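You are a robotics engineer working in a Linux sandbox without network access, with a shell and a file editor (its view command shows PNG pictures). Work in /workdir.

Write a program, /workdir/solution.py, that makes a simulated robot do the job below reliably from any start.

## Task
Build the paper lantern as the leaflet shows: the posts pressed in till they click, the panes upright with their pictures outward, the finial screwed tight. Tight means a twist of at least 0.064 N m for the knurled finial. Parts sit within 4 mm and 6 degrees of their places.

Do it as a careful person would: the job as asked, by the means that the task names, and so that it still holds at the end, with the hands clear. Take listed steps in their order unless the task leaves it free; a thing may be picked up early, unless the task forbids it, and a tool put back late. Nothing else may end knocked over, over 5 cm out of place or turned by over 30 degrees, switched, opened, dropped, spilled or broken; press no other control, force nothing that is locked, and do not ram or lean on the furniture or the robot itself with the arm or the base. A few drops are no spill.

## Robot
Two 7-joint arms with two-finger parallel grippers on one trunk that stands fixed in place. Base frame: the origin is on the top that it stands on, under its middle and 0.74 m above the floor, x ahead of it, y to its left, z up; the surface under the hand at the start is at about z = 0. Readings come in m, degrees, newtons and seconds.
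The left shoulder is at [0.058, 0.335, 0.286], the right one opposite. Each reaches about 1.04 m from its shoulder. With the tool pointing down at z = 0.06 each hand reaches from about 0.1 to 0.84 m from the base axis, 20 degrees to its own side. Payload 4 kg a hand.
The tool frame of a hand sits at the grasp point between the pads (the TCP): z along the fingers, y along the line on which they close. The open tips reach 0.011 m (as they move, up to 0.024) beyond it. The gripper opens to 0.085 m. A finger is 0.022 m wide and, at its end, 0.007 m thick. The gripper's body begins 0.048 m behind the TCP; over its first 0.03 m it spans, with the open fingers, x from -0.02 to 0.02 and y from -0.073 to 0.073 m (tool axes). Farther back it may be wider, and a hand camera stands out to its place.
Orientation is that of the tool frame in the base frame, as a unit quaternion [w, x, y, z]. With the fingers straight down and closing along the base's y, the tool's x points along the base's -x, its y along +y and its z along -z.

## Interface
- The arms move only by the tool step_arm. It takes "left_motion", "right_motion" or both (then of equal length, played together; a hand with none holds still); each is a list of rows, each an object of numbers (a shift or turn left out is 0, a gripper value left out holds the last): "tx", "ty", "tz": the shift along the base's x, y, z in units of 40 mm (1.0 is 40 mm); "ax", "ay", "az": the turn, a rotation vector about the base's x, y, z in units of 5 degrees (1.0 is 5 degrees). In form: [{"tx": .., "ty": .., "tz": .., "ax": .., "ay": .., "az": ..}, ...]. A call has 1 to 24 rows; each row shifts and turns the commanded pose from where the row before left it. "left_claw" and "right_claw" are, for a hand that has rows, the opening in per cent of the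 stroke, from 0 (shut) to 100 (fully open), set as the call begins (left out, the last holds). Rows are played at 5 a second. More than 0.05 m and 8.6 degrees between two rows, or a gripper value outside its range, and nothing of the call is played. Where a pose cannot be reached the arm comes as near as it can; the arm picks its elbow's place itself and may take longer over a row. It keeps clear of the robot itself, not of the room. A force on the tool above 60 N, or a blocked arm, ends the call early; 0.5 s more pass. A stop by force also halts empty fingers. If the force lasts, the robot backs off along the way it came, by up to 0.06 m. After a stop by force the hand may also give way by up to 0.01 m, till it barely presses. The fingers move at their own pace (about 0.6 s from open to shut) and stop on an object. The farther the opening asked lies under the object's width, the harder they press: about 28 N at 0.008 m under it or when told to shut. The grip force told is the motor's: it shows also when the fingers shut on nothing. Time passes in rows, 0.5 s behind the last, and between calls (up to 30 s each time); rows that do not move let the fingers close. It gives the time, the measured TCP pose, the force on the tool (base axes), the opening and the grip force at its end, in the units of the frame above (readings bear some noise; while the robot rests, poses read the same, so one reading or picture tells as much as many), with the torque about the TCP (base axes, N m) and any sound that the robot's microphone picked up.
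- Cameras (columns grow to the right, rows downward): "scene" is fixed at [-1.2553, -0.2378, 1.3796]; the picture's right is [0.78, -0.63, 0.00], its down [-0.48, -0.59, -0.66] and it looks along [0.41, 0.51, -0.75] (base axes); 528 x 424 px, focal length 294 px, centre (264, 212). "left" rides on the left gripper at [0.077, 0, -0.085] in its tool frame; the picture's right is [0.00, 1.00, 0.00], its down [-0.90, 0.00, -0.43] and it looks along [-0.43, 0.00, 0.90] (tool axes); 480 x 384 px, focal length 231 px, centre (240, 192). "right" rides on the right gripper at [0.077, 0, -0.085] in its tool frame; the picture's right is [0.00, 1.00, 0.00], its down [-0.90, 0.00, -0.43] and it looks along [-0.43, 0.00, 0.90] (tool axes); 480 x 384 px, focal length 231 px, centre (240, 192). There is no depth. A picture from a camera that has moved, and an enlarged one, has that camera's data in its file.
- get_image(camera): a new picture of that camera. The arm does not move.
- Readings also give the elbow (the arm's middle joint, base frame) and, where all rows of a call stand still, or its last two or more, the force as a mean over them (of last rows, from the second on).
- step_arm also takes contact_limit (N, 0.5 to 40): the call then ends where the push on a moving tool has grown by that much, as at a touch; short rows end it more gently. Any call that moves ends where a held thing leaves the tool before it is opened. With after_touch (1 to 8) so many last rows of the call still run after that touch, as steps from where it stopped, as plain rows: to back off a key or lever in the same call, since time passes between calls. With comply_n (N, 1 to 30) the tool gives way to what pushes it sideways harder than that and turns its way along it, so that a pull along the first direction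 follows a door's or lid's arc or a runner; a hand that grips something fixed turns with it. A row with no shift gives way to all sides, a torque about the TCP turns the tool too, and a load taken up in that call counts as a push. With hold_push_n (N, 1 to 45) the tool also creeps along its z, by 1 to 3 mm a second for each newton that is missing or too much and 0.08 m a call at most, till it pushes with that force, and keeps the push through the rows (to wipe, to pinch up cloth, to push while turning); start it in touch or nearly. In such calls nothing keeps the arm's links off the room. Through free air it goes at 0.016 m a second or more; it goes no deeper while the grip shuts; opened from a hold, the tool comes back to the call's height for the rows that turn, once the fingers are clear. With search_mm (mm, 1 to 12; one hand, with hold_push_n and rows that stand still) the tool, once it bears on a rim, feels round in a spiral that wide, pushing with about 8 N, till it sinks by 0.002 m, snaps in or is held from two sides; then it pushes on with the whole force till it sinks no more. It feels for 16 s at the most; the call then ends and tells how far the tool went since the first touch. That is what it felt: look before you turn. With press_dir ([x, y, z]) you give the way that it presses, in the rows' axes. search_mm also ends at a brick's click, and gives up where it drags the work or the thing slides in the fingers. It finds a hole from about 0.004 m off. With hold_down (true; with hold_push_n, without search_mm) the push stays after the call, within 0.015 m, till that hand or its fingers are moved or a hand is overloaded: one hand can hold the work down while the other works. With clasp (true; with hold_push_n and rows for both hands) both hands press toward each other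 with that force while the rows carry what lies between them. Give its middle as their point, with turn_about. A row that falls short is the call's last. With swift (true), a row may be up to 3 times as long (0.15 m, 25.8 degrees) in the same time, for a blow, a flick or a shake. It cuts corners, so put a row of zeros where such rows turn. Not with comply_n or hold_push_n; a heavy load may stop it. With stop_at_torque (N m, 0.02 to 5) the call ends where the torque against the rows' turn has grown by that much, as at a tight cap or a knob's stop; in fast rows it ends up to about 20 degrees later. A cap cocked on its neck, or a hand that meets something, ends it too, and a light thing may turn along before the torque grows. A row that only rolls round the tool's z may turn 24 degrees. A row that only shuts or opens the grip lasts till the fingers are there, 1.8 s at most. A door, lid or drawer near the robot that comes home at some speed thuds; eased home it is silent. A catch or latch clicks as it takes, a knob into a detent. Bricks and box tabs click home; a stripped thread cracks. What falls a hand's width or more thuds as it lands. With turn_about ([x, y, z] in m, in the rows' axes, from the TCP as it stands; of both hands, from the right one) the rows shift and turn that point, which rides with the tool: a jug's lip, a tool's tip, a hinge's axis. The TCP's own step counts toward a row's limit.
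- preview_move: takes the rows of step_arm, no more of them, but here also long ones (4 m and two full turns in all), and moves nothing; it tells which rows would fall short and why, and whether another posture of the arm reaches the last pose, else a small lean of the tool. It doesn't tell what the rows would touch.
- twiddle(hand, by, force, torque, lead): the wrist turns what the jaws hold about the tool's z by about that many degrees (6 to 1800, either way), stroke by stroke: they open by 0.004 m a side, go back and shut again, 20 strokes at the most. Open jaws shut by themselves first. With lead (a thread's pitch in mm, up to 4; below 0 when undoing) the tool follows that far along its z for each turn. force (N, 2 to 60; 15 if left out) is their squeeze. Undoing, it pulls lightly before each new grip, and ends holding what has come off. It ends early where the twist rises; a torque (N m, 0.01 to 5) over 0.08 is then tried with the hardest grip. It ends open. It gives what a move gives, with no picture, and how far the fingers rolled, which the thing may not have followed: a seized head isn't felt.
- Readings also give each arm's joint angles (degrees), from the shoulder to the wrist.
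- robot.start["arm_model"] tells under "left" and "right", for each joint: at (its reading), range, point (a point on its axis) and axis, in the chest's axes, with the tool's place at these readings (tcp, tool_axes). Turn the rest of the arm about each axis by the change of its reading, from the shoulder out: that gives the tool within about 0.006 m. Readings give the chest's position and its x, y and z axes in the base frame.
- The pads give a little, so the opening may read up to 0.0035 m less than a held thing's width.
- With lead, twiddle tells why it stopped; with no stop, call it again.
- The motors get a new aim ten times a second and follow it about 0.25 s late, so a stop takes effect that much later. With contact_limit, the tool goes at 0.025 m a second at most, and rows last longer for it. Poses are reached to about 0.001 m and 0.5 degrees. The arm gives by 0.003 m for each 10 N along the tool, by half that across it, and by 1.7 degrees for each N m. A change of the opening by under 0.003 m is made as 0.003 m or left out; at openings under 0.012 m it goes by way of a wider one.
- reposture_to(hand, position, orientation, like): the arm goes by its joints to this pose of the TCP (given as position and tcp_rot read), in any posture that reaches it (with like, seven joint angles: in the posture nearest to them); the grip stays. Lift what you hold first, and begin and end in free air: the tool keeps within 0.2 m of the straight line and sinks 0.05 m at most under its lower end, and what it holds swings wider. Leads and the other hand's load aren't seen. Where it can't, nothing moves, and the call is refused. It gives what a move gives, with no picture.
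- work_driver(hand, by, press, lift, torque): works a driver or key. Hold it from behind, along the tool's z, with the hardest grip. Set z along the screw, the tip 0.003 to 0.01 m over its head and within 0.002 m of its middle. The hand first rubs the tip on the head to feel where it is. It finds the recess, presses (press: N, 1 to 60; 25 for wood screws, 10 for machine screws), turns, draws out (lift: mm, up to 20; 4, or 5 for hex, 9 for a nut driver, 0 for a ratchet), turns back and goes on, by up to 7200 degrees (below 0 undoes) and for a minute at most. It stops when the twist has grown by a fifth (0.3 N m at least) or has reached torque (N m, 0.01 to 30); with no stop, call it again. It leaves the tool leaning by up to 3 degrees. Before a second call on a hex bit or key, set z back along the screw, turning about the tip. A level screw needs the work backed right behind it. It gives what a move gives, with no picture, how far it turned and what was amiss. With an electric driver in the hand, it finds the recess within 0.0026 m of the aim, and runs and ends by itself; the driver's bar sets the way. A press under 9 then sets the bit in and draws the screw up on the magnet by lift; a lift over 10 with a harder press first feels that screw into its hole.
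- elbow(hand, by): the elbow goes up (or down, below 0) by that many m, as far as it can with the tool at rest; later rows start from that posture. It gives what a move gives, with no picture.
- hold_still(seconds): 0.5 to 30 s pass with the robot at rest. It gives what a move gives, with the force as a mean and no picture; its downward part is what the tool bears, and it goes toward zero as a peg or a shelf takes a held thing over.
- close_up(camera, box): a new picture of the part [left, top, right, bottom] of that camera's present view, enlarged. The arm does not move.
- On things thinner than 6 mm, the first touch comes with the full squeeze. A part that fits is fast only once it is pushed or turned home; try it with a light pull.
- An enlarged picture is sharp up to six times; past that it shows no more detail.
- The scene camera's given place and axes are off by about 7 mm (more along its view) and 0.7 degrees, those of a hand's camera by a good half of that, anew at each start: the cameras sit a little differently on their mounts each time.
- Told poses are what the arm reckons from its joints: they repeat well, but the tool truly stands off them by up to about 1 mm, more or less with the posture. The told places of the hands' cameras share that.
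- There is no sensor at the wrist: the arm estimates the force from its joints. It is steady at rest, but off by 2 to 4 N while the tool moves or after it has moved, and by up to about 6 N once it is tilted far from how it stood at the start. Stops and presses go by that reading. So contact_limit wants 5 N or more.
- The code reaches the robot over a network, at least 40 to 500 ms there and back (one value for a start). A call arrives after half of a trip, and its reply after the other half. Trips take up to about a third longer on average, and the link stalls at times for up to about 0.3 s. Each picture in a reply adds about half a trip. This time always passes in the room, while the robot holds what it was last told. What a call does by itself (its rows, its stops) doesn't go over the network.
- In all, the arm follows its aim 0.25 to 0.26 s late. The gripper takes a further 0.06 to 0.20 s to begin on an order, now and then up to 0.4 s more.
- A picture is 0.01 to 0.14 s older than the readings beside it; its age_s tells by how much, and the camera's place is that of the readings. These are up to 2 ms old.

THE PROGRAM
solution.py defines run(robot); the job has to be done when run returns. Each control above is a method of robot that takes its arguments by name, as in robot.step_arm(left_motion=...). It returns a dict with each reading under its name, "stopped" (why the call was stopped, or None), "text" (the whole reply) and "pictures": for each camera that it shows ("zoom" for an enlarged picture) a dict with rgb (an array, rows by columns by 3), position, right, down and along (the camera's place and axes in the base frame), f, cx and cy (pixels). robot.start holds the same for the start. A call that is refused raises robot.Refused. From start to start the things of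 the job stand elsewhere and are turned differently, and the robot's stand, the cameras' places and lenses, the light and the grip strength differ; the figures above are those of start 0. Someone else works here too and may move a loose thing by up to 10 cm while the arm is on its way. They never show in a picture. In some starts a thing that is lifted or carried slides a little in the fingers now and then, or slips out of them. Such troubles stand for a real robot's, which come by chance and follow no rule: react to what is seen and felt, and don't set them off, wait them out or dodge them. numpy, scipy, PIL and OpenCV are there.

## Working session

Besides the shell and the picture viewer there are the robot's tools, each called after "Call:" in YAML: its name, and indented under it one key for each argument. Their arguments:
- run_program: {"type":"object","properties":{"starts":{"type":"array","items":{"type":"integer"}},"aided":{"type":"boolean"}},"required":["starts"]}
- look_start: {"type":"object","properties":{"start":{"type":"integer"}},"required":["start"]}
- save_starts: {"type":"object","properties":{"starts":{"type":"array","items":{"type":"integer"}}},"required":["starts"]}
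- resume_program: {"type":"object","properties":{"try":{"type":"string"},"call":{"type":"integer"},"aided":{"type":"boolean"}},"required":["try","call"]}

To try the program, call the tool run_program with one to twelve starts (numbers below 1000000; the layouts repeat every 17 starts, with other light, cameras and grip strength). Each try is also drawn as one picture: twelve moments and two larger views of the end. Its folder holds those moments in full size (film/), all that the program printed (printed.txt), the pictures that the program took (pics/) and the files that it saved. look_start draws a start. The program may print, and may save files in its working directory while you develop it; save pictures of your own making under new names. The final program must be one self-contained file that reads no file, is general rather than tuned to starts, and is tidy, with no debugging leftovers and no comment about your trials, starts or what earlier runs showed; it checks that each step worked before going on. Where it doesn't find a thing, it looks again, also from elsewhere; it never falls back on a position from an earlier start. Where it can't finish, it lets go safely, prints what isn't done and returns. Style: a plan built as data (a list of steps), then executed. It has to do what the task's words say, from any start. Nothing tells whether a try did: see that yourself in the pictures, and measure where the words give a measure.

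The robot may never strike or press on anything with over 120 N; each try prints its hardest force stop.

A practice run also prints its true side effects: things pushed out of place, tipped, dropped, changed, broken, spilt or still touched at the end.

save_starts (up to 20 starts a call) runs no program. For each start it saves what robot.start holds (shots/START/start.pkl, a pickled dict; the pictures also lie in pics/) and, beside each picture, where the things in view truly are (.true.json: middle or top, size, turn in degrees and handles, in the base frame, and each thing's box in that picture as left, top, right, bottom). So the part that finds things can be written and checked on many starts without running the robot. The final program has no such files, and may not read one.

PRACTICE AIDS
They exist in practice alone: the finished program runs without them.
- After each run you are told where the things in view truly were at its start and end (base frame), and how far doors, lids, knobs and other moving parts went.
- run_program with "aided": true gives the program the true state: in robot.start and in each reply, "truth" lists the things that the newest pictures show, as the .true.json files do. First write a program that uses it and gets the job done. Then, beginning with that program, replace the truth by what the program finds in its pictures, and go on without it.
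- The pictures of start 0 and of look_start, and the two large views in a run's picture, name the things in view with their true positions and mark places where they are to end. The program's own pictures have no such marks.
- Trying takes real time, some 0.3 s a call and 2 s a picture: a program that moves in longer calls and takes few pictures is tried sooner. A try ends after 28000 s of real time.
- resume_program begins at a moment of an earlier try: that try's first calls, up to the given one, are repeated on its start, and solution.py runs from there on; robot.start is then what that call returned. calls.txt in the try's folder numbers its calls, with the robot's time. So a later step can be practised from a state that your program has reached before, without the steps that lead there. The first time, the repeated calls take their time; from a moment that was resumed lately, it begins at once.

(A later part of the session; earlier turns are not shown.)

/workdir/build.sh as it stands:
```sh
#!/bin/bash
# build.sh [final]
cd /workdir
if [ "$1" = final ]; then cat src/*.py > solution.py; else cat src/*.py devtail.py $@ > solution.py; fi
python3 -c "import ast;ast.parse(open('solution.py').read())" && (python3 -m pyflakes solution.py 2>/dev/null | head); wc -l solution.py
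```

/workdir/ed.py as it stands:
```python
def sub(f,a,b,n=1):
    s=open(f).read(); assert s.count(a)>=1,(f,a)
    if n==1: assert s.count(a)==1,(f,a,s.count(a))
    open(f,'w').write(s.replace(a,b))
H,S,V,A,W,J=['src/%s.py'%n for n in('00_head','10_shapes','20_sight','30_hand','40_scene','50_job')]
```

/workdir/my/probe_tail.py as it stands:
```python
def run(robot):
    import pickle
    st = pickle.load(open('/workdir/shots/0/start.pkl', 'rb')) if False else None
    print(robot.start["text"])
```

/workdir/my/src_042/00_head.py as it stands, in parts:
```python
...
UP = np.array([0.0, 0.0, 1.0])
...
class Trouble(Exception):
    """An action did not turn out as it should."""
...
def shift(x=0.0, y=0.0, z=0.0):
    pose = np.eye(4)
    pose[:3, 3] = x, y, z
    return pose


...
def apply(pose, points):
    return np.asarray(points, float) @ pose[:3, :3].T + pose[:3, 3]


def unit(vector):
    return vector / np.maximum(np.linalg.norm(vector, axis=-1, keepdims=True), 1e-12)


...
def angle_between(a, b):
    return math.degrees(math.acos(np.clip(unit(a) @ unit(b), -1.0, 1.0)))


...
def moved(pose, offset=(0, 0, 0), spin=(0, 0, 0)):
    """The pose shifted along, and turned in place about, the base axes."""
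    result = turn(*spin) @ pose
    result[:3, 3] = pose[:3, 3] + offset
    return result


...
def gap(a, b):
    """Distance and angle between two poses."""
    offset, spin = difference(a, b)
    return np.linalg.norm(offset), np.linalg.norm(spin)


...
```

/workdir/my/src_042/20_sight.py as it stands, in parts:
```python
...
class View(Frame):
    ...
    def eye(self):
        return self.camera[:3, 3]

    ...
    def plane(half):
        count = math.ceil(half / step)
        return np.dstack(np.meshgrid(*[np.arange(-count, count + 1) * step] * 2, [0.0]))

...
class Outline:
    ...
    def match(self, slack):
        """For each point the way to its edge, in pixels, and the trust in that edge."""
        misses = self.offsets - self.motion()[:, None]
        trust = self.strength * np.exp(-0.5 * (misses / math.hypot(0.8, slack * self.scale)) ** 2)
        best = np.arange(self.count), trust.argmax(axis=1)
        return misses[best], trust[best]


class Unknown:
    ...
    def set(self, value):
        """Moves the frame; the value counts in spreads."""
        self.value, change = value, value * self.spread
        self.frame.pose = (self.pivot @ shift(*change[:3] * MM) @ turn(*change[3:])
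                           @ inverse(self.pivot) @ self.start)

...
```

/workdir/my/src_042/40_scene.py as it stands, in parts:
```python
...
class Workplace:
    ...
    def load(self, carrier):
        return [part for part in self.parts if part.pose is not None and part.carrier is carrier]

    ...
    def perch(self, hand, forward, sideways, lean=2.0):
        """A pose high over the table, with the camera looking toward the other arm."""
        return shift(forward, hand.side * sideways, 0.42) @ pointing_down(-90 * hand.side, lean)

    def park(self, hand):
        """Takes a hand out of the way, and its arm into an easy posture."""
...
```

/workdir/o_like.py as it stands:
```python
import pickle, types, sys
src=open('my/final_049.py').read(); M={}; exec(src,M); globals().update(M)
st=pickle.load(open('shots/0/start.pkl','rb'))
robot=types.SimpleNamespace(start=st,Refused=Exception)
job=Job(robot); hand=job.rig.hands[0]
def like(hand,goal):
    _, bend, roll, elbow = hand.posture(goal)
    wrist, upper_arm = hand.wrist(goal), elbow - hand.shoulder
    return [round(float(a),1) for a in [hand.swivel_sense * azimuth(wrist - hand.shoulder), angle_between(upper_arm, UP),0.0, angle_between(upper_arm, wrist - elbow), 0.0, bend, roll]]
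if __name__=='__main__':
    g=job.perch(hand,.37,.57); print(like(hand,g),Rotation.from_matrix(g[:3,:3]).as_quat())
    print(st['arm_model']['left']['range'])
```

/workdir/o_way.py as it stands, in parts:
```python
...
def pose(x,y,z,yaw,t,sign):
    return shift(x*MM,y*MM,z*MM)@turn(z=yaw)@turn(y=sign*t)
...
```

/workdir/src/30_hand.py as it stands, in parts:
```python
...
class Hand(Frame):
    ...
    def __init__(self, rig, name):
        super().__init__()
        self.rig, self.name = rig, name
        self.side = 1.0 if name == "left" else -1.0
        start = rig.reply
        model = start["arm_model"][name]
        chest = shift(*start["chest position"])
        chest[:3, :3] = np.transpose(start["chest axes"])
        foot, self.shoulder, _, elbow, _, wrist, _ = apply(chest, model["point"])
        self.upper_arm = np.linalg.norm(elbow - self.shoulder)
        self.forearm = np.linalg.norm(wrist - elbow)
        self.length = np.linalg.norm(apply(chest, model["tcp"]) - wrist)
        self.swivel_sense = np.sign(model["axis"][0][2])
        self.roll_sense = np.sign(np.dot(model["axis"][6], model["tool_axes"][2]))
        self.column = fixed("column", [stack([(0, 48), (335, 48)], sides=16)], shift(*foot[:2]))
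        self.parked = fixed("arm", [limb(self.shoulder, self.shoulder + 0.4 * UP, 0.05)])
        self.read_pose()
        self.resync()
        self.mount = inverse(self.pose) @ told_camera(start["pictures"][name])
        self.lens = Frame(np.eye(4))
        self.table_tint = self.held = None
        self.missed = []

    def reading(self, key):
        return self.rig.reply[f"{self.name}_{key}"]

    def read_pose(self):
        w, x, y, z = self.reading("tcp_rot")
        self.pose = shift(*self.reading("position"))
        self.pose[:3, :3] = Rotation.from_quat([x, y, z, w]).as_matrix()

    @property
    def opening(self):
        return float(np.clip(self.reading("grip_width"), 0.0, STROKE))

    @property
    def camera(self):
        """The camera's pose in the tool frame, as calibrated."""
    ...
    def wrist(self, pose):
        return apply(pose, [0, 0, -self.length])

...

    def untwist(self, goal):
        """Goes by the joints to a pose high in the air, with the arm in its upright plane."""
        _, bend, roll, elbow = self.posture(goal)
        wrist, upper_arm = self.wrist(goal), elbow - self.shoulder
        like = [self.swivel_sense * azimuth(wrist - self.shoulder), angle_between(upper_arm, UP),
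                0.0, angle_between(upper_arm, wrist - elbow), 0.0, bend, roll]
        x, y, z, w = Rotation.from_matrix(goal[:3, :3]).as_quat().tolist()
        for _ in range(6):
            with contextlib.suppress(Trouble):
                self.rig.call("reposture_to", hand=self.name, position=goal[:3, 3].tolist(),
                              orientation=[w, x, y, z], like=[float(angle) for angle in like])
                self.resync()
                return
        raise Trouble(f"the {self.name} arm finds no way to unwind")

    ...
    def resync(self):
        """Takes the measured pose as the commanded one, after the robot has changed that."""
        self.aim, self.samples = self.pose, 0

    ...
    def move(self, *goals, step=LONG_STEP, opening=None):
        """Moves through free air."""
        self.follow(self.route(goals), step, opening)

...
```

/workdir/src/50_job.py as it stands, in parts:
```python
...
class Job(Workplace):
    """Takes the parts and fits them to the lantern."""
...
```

```bash
cd /workdir && grep -h " repo " runs/0[2345]*/log.txt | grep -o "w[0-9.]*/[0-9]* J.*" | awk '{split($1,a,"/"); if (a[2]>5) print $1}' | sort | uniq -c | sort -rn | head; for r in 029_start228 030_start225 030_start229 030_start230 030_start232 034_start256 035_start256 037_start239 037_start290 037_start307; do grep -h -B1 "reposture_to was refused" runs/$r/log.txt | grep -o "P\[.*J[-0-9,]*" | sed "s/^/$r /" ; done
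cat > solution.py <<'EOF'
def run(robot):
    q=[-0.0123,0.707,0.707,0.0123]
    def go(label,**k):
        try:
            r=robot.reposture_to(hand='left',**k); print(label,'OK',r['left_joint angles'],r['left_position'],r['time']); return True
        except robot.Refused as e:
            print(label,'REFUSED',e); return False
    L=[-35.7, 9.8, 0.0, 74.9, 0.0, 94.1, -54.2]
    J=robot.start['left_joint angles']
    go('same',position=[.37,.57,.44],orientation=q,like=J)
    go('nolike',position=[.37,.57,.42],orientation=q)
    for i in range(3):
        try:
            r=robot.elbow(hand='left',by=0.05); print('elbow',r['left_joint angles'],r['left_elbow'],r['left_position'])
        except robot.Refused as e: print('elbow refused',e)
        if go('like',position=[.37,.57,.42],orientation=q,like=L): return
EOF
```

```text
      2 w0.0/34
      2 w0.0/32
      2 w0.0/24
      1 w23.6/31
      1 w2.6/31
      1 w2.5/24
      1 w2.4/37
      1 w2.4/34
      1 w2.4/30
      1 w2.4/27
029_start228 P[369.0, 570.5, 420.2] F[-0.7, -0.9, -0.9] w43.9/0 J-82,42,-106,73,-134,-113,83
030_start225 P[368.5, -569.7, 420.2] F[-1.0, 2.1, 0.6] w38.4/0 J15,17,73,77,165,-96,145
030_start229 P[370.0, 571.0, 419.7] F[-1.0, -0.8, -0.5] w37.7/0 J-81,20,-68,73,-159,-97,108
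030_start230 P[370.4, -569.8, 418.9] F[1.7, 1.0, 1.2] w58.5/0 J5,13,54,76,171,-95,138
030_start232 P[369.1, -570.1, 419.5] F[0.8, -1.6, -0.2] w52.4/0 J-80,46,-112,74,-129,-118,78
034_start256 P[370.0, 570.4, 420.3] F[-1.9, -0.3, -0.3] w38.4/0 J-85,30,-88,73,-147,-103,96
035_start256 P[370.3, 571.4, 420.3] F[-0.6, 0.5, -1.6] w38.0/0 J88,-25,95,76,-153,-100,102
037_start239 P[370.1, 570.6, 419.3] F[-1.1, 0.5, -0.5] w38.4/0 J14,16,71,77,165,-96,145
037_start290 P[369.5, 569.7, 420.0] F[-0.2, -0.7, -0.3] w38.2/0 J88,-25,94,77,-153,-100,102
037_start307 P[369.8, 569.8, 420.0] F[-0.5, -0.9, -0.2] w38.4/0 J14,16,71,76,166,-96,144
```

Call:
resume_program:
  try: "049_start1030"
  call: 312

```text
start 1030: the program ran to its end; ended at 471 s after 8 calls; force stops 0; side effects: lantern house is still touched; picture: runs/056_start1030/film.png
truly, at the start (base frame, m): battery tea light middle [0.446, -0.02, 0.019], turned 62.0 degrees; star pane middle [0.246, 0.321, 0.058], turned -74.0 degrees; tree pane middle [0.207, 0.189, 0.058], turned -74.0 degrees; moon pane middle [0.175, 0.301, 0.058], turned -74.0 degrees; house pane middle [0.284, 0.212, 0.058], turned -74.0 degrees; lantern roof middle [0.42, -0.251, 0.029], turned -89.0 degrees; grooved post middle [0.308, -0.161, 0.069], turned -110.0 degrees; grooved post middle [0.231, -0.197, 0.069], turned -110.0 degrees; grooved post middle [0.288, -0.217, 0.069], turned -110.0 degrees; leaflet middle [0.604, -0.02, 0.133], turned -90.0 degrees; folded pink t-shirt middle [0.539, 0.335, 0.031], turned 91.0 degrees; pane rack middle [0.227, 0.255, 0.011], turned -74.0 degrees; folded pink t-shirt middle [0.54, 0.344, 0.01], turned 89.0 degrees; post rack middle [0.27, -0.179, 0.011], turned -110.0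 degrees; lantern base middle [0.3, 0.0, 0.013], turned -90.0 degrees
truly, at the end (base frame, m): battery tea light middle [0.3, 0.001, 0.039], turned 62.0 degrees; star pane middle [0.246, 0.322, 0.058], turned -74.0 degrees; tree pane middle [0.208, 0.189, 0.058], turned -74.0 degrees; moon pane middle [0.175, 0.301, 0.058], turned -74.0 degrees; house pane middle [0.37, 0.57, 0.372], turned -90.0 degrees; lantern roof middle [0.42, -0.251, 0.029], turned -89.0 degrees; grooved post middle [0.255, 0.045, 0.073], turned -90.0 degrees; grooved post middle [0.255, -0.045, 0.073], turned -90.0 degrees; grooved post middle [0.345, 0.045, 0.073], turned -90.0 degrees; grooved post middle [0.345, -0.045, 0.073], turned -90.0 degrees; knurled finial middle [0.49, -0.51, 0.016], turned 87.0 degrees; teal pen cap middle [0.501, -0.674, 0.036], turned 90.0 degrees; pink t-shirt middle [0.528, 0.684, 0.03], its own corners (two of the hem, then the upper outer ends) [[0.563, 0.672, 0.002], [0.554, 0.614, 0.002], [0.573, 0.651, 0.023], [0.494, 0.683, 0.002]], the middle of its top edge [0.496, 0.62, 0.002], 21% lying open
same OK [89.7, -26.5, 92.0, 72.3, 29.5, 104.6, -79.3] [0.3702, 0.5703, 0.4396] 464.9
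nolike OK [88.2, -26.1, 92.9, 76.4, 28.6, 100.7, -79.2] [0.3704, 0.5696, 0.4197] 465.9
elbow [95.6, -15.0, 118.5, 76.3, 15.1, 95.4, -64.5] [0.0851, 0.4322, 0.694] [0.3701, 0.5697, 0.4196]
like REFUSED it found no way there; nothing moved
elbow [108.2, -11.5, 138.5, 75.9, 9.4, 94.4, -58.1] [0.1011, 0.4011, 0.6989] [0.3701, 0.5697, 0.4197]
like REFUSED it found no way there; nothing moved
elbow [108.1, -11.5, 138.5, 75.9, 9.4, 94.4, -58.1] [0.1011, 0.4011, 0.6989] [0.37, 0.5698, 0.4196]
like REFUSED it found no way there; nothing moved
```

```bash
cd /workdir && ./build.sh final
```

```text
2710 solution.py
```

```bash
cd /workdir && cat > o_like4.py <<'EOF'
from o_like import *
import glob,re
chest=np.array(st['chest position'])
def fk(q,h='left'):
    m=st['arm_model'][h]; T=np.eye(4)
    for a,at,p,ax in zip(q,m['at'],m['point'],m['axis']):
        R=np.eye(4); R[:3,:3]=Rotation.from_rotvec(np.radians(a-at)*np.array(ax)).as_matrix()
        T=T@shift(*p)@R@shift(*-np.array(p))
    return apply(T,m['tcp'])+chest,T[:3,:3]@np.array(m['tool_axes'][2])
def desc(A,B,h):
    P=[fk(A+(B-A)*s,h) for s in np.linspace(0,1,21)]; p=np.array([x[0] for x in P])
    return 'tilt %.0f off %.2f sink %.2f'%(max(angle_between(x[1],-UP) for x in P),np.linalg.norm(p-p[0],axis=1).max(),min(p[0,2],p[-1,2])-p[:,2].min())
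print('1030',desc(np.array([88.2, -26.9, 91.5, 76.4, 29.6, 101.4, -80.2]),np.array([-35.7, 9.8, 0.0, 74.9, 0.0, 94.1, -54.2]),'left'))
seen=set()
for f in sorted(glob.glob('runs/0[2345]*/log.txt')):
    last={}; ref=0
    for l in open(f):
        if 'reposture_to was refused' in l: ref+=1
        m=re.match(r'\s+#\d+ t[\d.]+ (\w+) ([lr]) .* w([\d.]+)/(\d+) J([-\d,]+)',l)
        if not m: continue
        J=np.array(m[5].split(','),float); h={'l':'left','r':'right'}[m[2]]
        if m[1]=='repo' and h in last:
            A=last[h]; held=float(m[4])>5 and float(m[3])>1
            if held or (A[1]<-10 and abs(A[2])>60 and A[5]>0):
                key=(held,*np.round(A/15))
                if key not in seen: print(f[5:18],h[0],'HELD' if held else '    ',m[3],A.astype(int).tolist(),J.astype(int).tolist(),desc(A,J,h),'refused',ref)
                seen.add(key)
        if m[1]=='repo': ref=0
        last[h]=J
EOF
python3 o_like4.py
```

```text
1030 tilt 15 off 0.11 sink 0.00
023_start165/ l      85.2 [103, -13, 131, 76, 12, 95, -60] [-34, 10, 3, 75, 1, 94, -52] tilt 12 off 0.07 sink 0.00 refused 0
024_start156/ r      39.5 [-170, -23, -102, 73, -22, 100, -28] [-39, 10, -2, 75, 2, 94, -54] tilt 14 off 0.11 sink 0.00 refused 0
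024_start156/ l      35.3 [-168, -32, -84, 74, -33, 105, -16] [-37, 10, 0, 75, 2, 94, -53] tilt 16 off 0.13 sink 0.00 refused 0
024_start163/ r      40.4 [-172, -20, -109, 73, -18, 98, -31] [-38, 10, -2, 75, 2, 94, -54] tilt 13 off 0.10 sink 0.00 refused 0
024_start163/ r      85.2 [-169, -26, -96, 73, -25, 101, -24] [-37, 10, 0, 74, 1, 94, -53] tilt 15 off 0.12 sink 0.00 refused 0
024_start165/ l      85.2 [90, -35, 80, 76, 38, 107, -89] [-35, 10, 2, 75, 1, 94, -53] tilt 17 off 0.13 sink 0.00 refused 0
025_start174/ r      16.0 [-88, -44, -118, 67, 1, 114, 61] [-38, 10, -1, 75, 2, 94, -53] tilt 45 off 0.53 sink 0.00 refused 0
025_start180/ r HELD 2.4 [67, 40, -14, 41, 2, 86, 29] [-35, 10, 2, 75, 1, 94, -53] tilt 15 off 0.88 sink 0.00 refused 0
025_start186/ l      85.2 [88, -32, 83, 77, 35, 104, -86] [-36, 10, 1, 75, 2, 94, -54] tilt 17 off 0.12 sink 0.00 refused 0
026_start191/ r HELD 2.3 [68, 36, -14, 48, 4, 82, 16] [-36, 10, 1, 75, 1, 94, -53] tilt 15 off 0.87 sink 0.00 refused 0
026_start195/ r      46.1 [-168, -33, -82, 73, -34, 106, -15] [-37, 10, 0, 74, 2, 94, -53] tilt 17 off 0.14 sink 0.00 refused 0
026_start201/ l      38.4 [-115, -48, -139, 60, -90, 60, 82] [-37, 10, 0, 75, 2, 94, -53] tilt 60 off 0.97 sink 0.00 refused 0
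026_start203/ r      36.4 [89, -34, 81, 77, 37, 106, -88] [-34, 10, 3, 75, 1, 94, -53] tilt 16 off 0.13 sink 0.00 refused 0
026_start206/ r      35.1 [89, -28, 90, 76, 31, 102, -82] [-33, 10, 5, 75, 1, 94, -52] tilt 15 off 0.11 sink 0.00 refused 0
027_start214/ r HELD 2.4 [58, 45, -46, 41, 26, 88, 19] [-36, 10, 2, 75, 1, 94, -53] tilt 15 off 0.89 sink 0.00 refused 0
027_start215/ l      37.6 [95, -15, 118, 77, 15, 95, -65] [-33, 10, 4, 75, 1, 94, -52] tilt 12 off 0.07 sink 0.00 refused 0
027_start216/ r      38.4 [89, -21, 103, 76, 22, 98, -72] [-35, 10, 3, 75, 1, 94, -53] tilt 14 off 0.09 sink 0.00 refused 0
028_start219/ r      85.1 [-156, -15, -118, 88, -10, 97, 18] [-48, 20, -2, 62, 2, 97, -43] tilt 12 off 0.24 sink 0.00 refused 0
028_start219/ r      55.1 [-96, -32, -108, 71, -31, 96, -65] [-48, 20, -2, 62, 2, 97, -43] tilt 22 off 0.68 sink 0.00 refused 0
028_start219/ r      52.5 [96, -29, 114, 63, 29, 102, -62] [-47, 20, 0, 62, 1, 97, -43] tilt 23 off 0.18 sink 0.00 refused 0
028_start221/ l      85.3 [-162, -25, -117, 78, -12, 84, 122] [-41, 13, 1, 70, 1, 95, -48] tilt 20 off 0.18 sink 0.00 refused 0
029_start227/ r      84.8 [93, -17, 112, 76, 17, 96, -68] [-34, 10, 4, 75, 1, 94, -53] tilt 13 off 0.08 sink 0.00 refused 0
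030_start225/ l HELD 23.6 [-85, 33, -93, 73, 37, 106, -88] [-36, 10, 1, 75, 1, 94, -53] tilt 10 off 0.05 sink 0.04 refused 0
030_start225/ r      44.0 [-169, -24, -98, 73, -24, 100, -25] [-38, 10, -2, 75, 2, 94, -54] tilt 14 off 0.11 sink 0.00 refused 0
030_start228/ l      52.0 [89, -22, 100, 76, 24, 99, -74] [-34, 10, 3, 75, 1, 94, -53] tilt 14 off 0.09 sink 0.00 refused 0
031_start242/ r HELD 2.6 [61, 38, -40, 51, 22, 82, 3] [-34, 10, 3, 75, 1, 94, -53] tilt 16 off 0.88 sink 0.00 refused 0
033_start248/ r HELD 2.4 [62, 42, -30, 41, 14, 86, 24] [-35, 10, 2, 75, 1, 94, -53] tilt 16 off 0.88 sink 0.00 refused 0
033_start253/ l      51.9 [-80, -31, -120, 67, -27, 95, 44] [-36, 10, 2, 75, 1, 94, -53] tilt 20 off 0.71 sink 0.00 refused 0
033_start255/ l      84.8 [-171, -30, -105, 76, -32, 91, 41] [-40, 14, 1, 70, 1, 95, -48] tilt 21 off 0.19 sink 0.00 refused 0
034_start238/ l      85.3 [-144, -34, -132, 59, -19, 107, 25] [-41, 14, 1, 70, 1, 95, -48] tilt 18 off 0.42 sink 0.00 refused 0
040_start276/ r HELD 2.4 [63, 38, -24, 47, 11, 83, 14] [-36, 10, 1, 75, 2, 94, -53] tilt 15 off 0.87 sink 0.00 refused 0
047_start1019 r HELD 2.5 [61, 42, -38, 41, 25, 102, 8] [-33, 10, 5, 75, 1, 94, -52] tilt 6 off 0.81 sink 0.00 refused 0
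047_start1021 r HELD 2.3 [68, 43, -31, 37, 22, 103, 4] [-33, 10, 5, 75, 1, 94, -52] tilt 6 off 0.83 sink 0.00 refused 0
050_start1030 r HELD 2.4 [74, 38, -6, 46, -3, 84, 28] [-34, 10, 4, 75, 1, 94, -52] tilt 14 off 0.89 sink 0.00 refused 0
```

```bash
cd /workdir && cat > o_like3.py <<'EOF'
from o_like import *
print(hand.upper_arm,hand.forearm,hand.length)
g=job.perch(hand,.37,.57)
e=hand.shoulder+hand.upper_arm*UP; w=hand.wrist(g)
g2=moved(g,e+hand.forearm*unit(w-e)-w); print(g2[:3,3],like(hand,g2))
x,y,z_,w=Rotation.from_matrix(g[:3,:3]).as_quat().round(4).tolist()
d=(g2[:3,3]-g[:3,3])/.04/3
open('solution.py','w').write('''
P,Q,L,D,P0,L0=%r
def run(robot):
    def go(label,**k):
        try:
            r=robot.reposture_to(hand='left',**k); print(label,'OK',r['left_joint angles'],r['left_position'],r['time']); return True
        except robot.Refused as e:
            print(label,'REFUSED',e); return False
    r=robot.step_arm(left_motion=[dict(tx=D[0],ty=D[1],tz=D[2])]*3+[{'tx':0}]); print(r['left_joint angles'],r['left_position'])
    if go('there',position=P,orientation=Q,like=L): return
    for i in range(2):
        r=robot.elbow(hand='left',by=0.1); print('elbow',r['left_joint angles'],r['left_elbow'],r['left_position'])
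        if go('perch',position=P0,orientation=Q,like=L0): return
        if go('there',position=P,orientation=Q,like=L): return
'''%((g2[:3,3].tolist(),[w,x,y,z_],like(hand,g2),d.tolist(),g[:3,3].tolist(),like(hand,g)),))
EOF
python3 o_like3.py
```

```text
0.4208404210624259 0.3143848914944864 0.30950001615508843
[0.31253141 0.52873839 0.41581107] [-35.7, 0.0, 0.0, 86.6, 0.0, 92.2, -54.2]
```

Call:
resume_program:
  try: "049_start1030"
  call: 312

```text
start 1030: the program ran to its end; ended at 471 s after 2 calls; force stops 0; side effects: lantern house is still touched; picture: runs/057_start1030/film.png
truly, at the start (base frame, m): battery tea light middle [0.446, -0.02, 0.019], turned 62.0 degrees; star pane middle [0.246, 0.321, 0.058], turned -74.0 degrees; tree pane middle [0.207, 0.189, 0.058], turned -74.0 degrees; moon pane middle [0.175, 0.301, 0.058], turned -74.0 degrees; house pane middle [0.284, 0.212, 0.058], turned -74.0 degrees; lantern roof middle [0.42, -0.251, 0.029], turned -89.0 degrees; grooved post middle [0.308, -0.161, 0.069], turned -110.0 degrees; grooved post middle [0.231, -0.197, 0.069], turned -110.0 degrees; grooved post middle [0.288, -0.217, 0.069], turned -110.0 degrees; leaflet middle [0.604, -0.02, 0.133], turned -90.0 degrees; folded pink t-shirt middle [0.539, 0.335, 0.031], turned 91.0 degrees; pane rack middle [0.227, 0.255, 0.011], turned -74.0 degrees; folded pink t-shirt middle [0.54, 0.344, 0.01], turned 89.0 degrees; post rack middle [0.27, -0.179, 0.011], turned -110.0 degrees; lantern base middle [0.3, 0.0, 0.013], turned -90.0 degrees
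truly, at the end (base frame, m): battery tea light middle [0.3, 0.001, 0.039], turned 62.0 degrees; star pane middle [0.246, 0.322, 0.058], turned -74.0 degrees; tree pane middle [0.208, 0.189, 0.058], turned -74.0 degrees; moon pane middle [0.175, 0.301, 0.058], turned -74.0 degrees; house pane middle [0.313, 0.529, 0.368], turned -90.0 degrees; lantern roof middle [0.42, -0.251, 0.029], turned -89.0 degrees; grooved post middle [0.255, 0.045, 0.073], turned -90.0 degrees; grooved post middle [0.255, -0.045, 0.073], turned -90.0 degrees; grooved post middle [0.345, 0.045, 0.073], turned -90.0 degrees; grooved post middle [0.345, -0.045, 0.073], turned -90.0 degrees; knurled finial middle [0.49, -0.51, 0.016], turned 87.0 degrees; teal pen cap middle [0.501, -0.674, 0.036], turned 90.0 degrees
[65.9, -22.8, 72.3, 88.2, 24.2, 98.3, -81.2] [0.3122, 0.5288, 0.4152]
there OK [-16.1, -0.5, 20.5, 87.1, 2.0, 92.2, -53.3] [0.3125, 0.5284, 0.4159] 470.6
```

```bash
cd /workdir && ./build.sh final
```

```text
2710 solution.py
```

```bash
cd /workdir && cat > e.py <<'EOF'
from ed import *
sub(A,'''    def untwist(self, goal):
        """Goes by the joints to a pose high in the air, with the arm in its upright plane."""
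''','''    def reposture(self, goal):
        """Goes by the joints to a pose, with the arm in its upright plane; tells whether it did."""
''')
sub(A,'''                self.resync()
                return
        raise Trouble(f"the {self.name} arm finds no way to unwind")
''','''                self.resync()
                return True
        return False

    def untwist(self, goal):
        """Unwinds the arm on its way to a pose high in the air.

        That is easiest with the upper arm upright, where the shoulder turns under a still hand.
        """
        if self.reposture(goal):
            return
        if gap(self.pose, goal)[0] < 0.03:
            elbow, wrist = self.shoulder + self.upper_arm * UP, self.wrist(goal)
            drawn_in = moved(goal, elbow + self.forearm * unit(wrist - elbow) - wrist)
            self.move(drawn_in)
            if self.reposture(drawn_in):
                self.move(goal)
                return
        raise Trouble(f"the {self.name} arm finds no way to unwind")
''')
EOF
PYTHONPATH=. python3 e.py && ./build.sh final && awk 'length>100' solution.py && cp solution.py my/final_058.py && cat >> solution.py <<'EOF'


def run(robot):
    import pickle, types
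    st = pickle.load(open('/workdir/shots/0/start.pkl', 'rb'))
    class R:
        Refused = robot.Refused
        start = {**st, **{k: v for k, v in robot.start.items() if k != 'pictures'}}
        def __getattr__(s, k): return getattr(robot, k)
    job = Job(R()); hand = job.rig.hands[0]
    job.park(hand)
    print(hand.reading('joint angles'), hand.pose[:3, 3], hand.twisted, hand.opening)
EOF
python3 - <<'EOF'
import pickle
st=pickle.load(open('/workdir/shots/0/start.pkl','rb'))
small={k:v for k,v in st.items() if k in('arm_model',)}
import numpy as np
pics={n:{k:(np.asarray(v).tolist() if k!='rgb' else None) for k,v in p.items()} for n,p in st['pictures'].items()}
small['pictures']=pics
s=open('/workdir/solution.py').read().replace("pickle.load(open('/workdir/shots/0/start.pkl', 'rb'))",repr(small))
open('/workdir/solution.py','w').write(s)
EOF
```

```text
2726 solution.py
```

Call:
resume_program:
  try: "049_start1030"
  call: 312

```text
start 1030: the program ran to its end; ended at 473 s after 9 calls; force stops 0; side effects: lantern house is still touched; picture: runs/058_start1030/film.png
truly, at the start (base frame, m): battery tea light middle [0.446, -0.02, 0.019], turned 62.0 degrees; star pane middle [0.246, 0.321, 0.058], turned -74.0 degrees; tree pane middle [0.207, 0.189, 0.058], turned -74.0 degrees; moon pane middle [0.175, 0.301, 0.058], turned -74.0 degrees; house pane middle [0.284, 0.212, 0.058], turned -74.0 degrees; lantern roof middle [0.42, -0.251, 0.029], turned -89.0 degrees; grooved post middle [0.308, -0.161, 0.069], turned -110.0 degrees; grooved post middle [0.231, -0.197, 0.069], turned -110.0 degrees; grooved post middle [0.288, -0.217, 0.069], turned -110.0 degrees; leaflet middle [0.604, -0.02, 0.133], turned -90.0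 degrees; folded pink t-shirt middle [0.539, 0.335, 0.031], turned 91.0 degrees; pane rack middle [0.227, 0.255, 0.011], turned -74.0 degrees; folded pink t-shirt middle [0.54, 0.344, 0.01], turned 89.0 degrees; post rack middle [0.27, -0.179, 0.011], turned -110.0 degrees; lantern base middle [0.3, 0.0, 0.013], turned -90.0 degrees
truly, at the end (base frame, m): battery tea light middle [0.3, 0.001, 0.039], turned 62.0 degrees; star pane middle [0.246, 0.322, 0.058], turned -74.0 degrees; tree pane middle [0.208, 0.189, 0.058], turned -74.0 degrees; moon pane middle [0.175, 0.301, 0.058], turned -74.0 degrees; house pane middle [0.37, 0.57, 0.372], turned -90.0 degrees; lantern roof middle [0.42, -0.251, 0.029], turned -89.0 degrees; grooved post middle [0.255, 0.045, 0.073], turned -90.0 degrees; grooved post middle [0.255, -0.045, 0.073], turned -90.0 degrees; grooved post middle [0.345, 0.045, 0.073], turned -90.0 degrees; grooved post middle [0.345, -0.045, 0.073], turned -90.0 degrees; knurled finial middle [0.49, -0.51, 0.016], turned 87.0 degrees; teal pen cap middle [0.501, -0.674, 0.036], turned 90.0 degrees; pink t-shirt middle [0.528, 0.684, 0.03], its own corners (two of the hem, then the upper outer ends) [[0.563, 0.672, 0.002], [0.554, 0.614, 0.002], [0.573, 0.651, 0.023], [0.494, 0.683, 0.002]], the middle of its top edge [0.496, 0.62, 0.002], 21% lying open
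[-19.8, 10.0, 21.7, 75.2, -2.3, 94.4, -49.3] [0.3698 0.5701 0.4197] False 0.0024
```

```bash
cd /workdir && ./build.sh final && cmp solution.py my/final_058.py && echo restored
```

```text
2726 solution.py
restored
```

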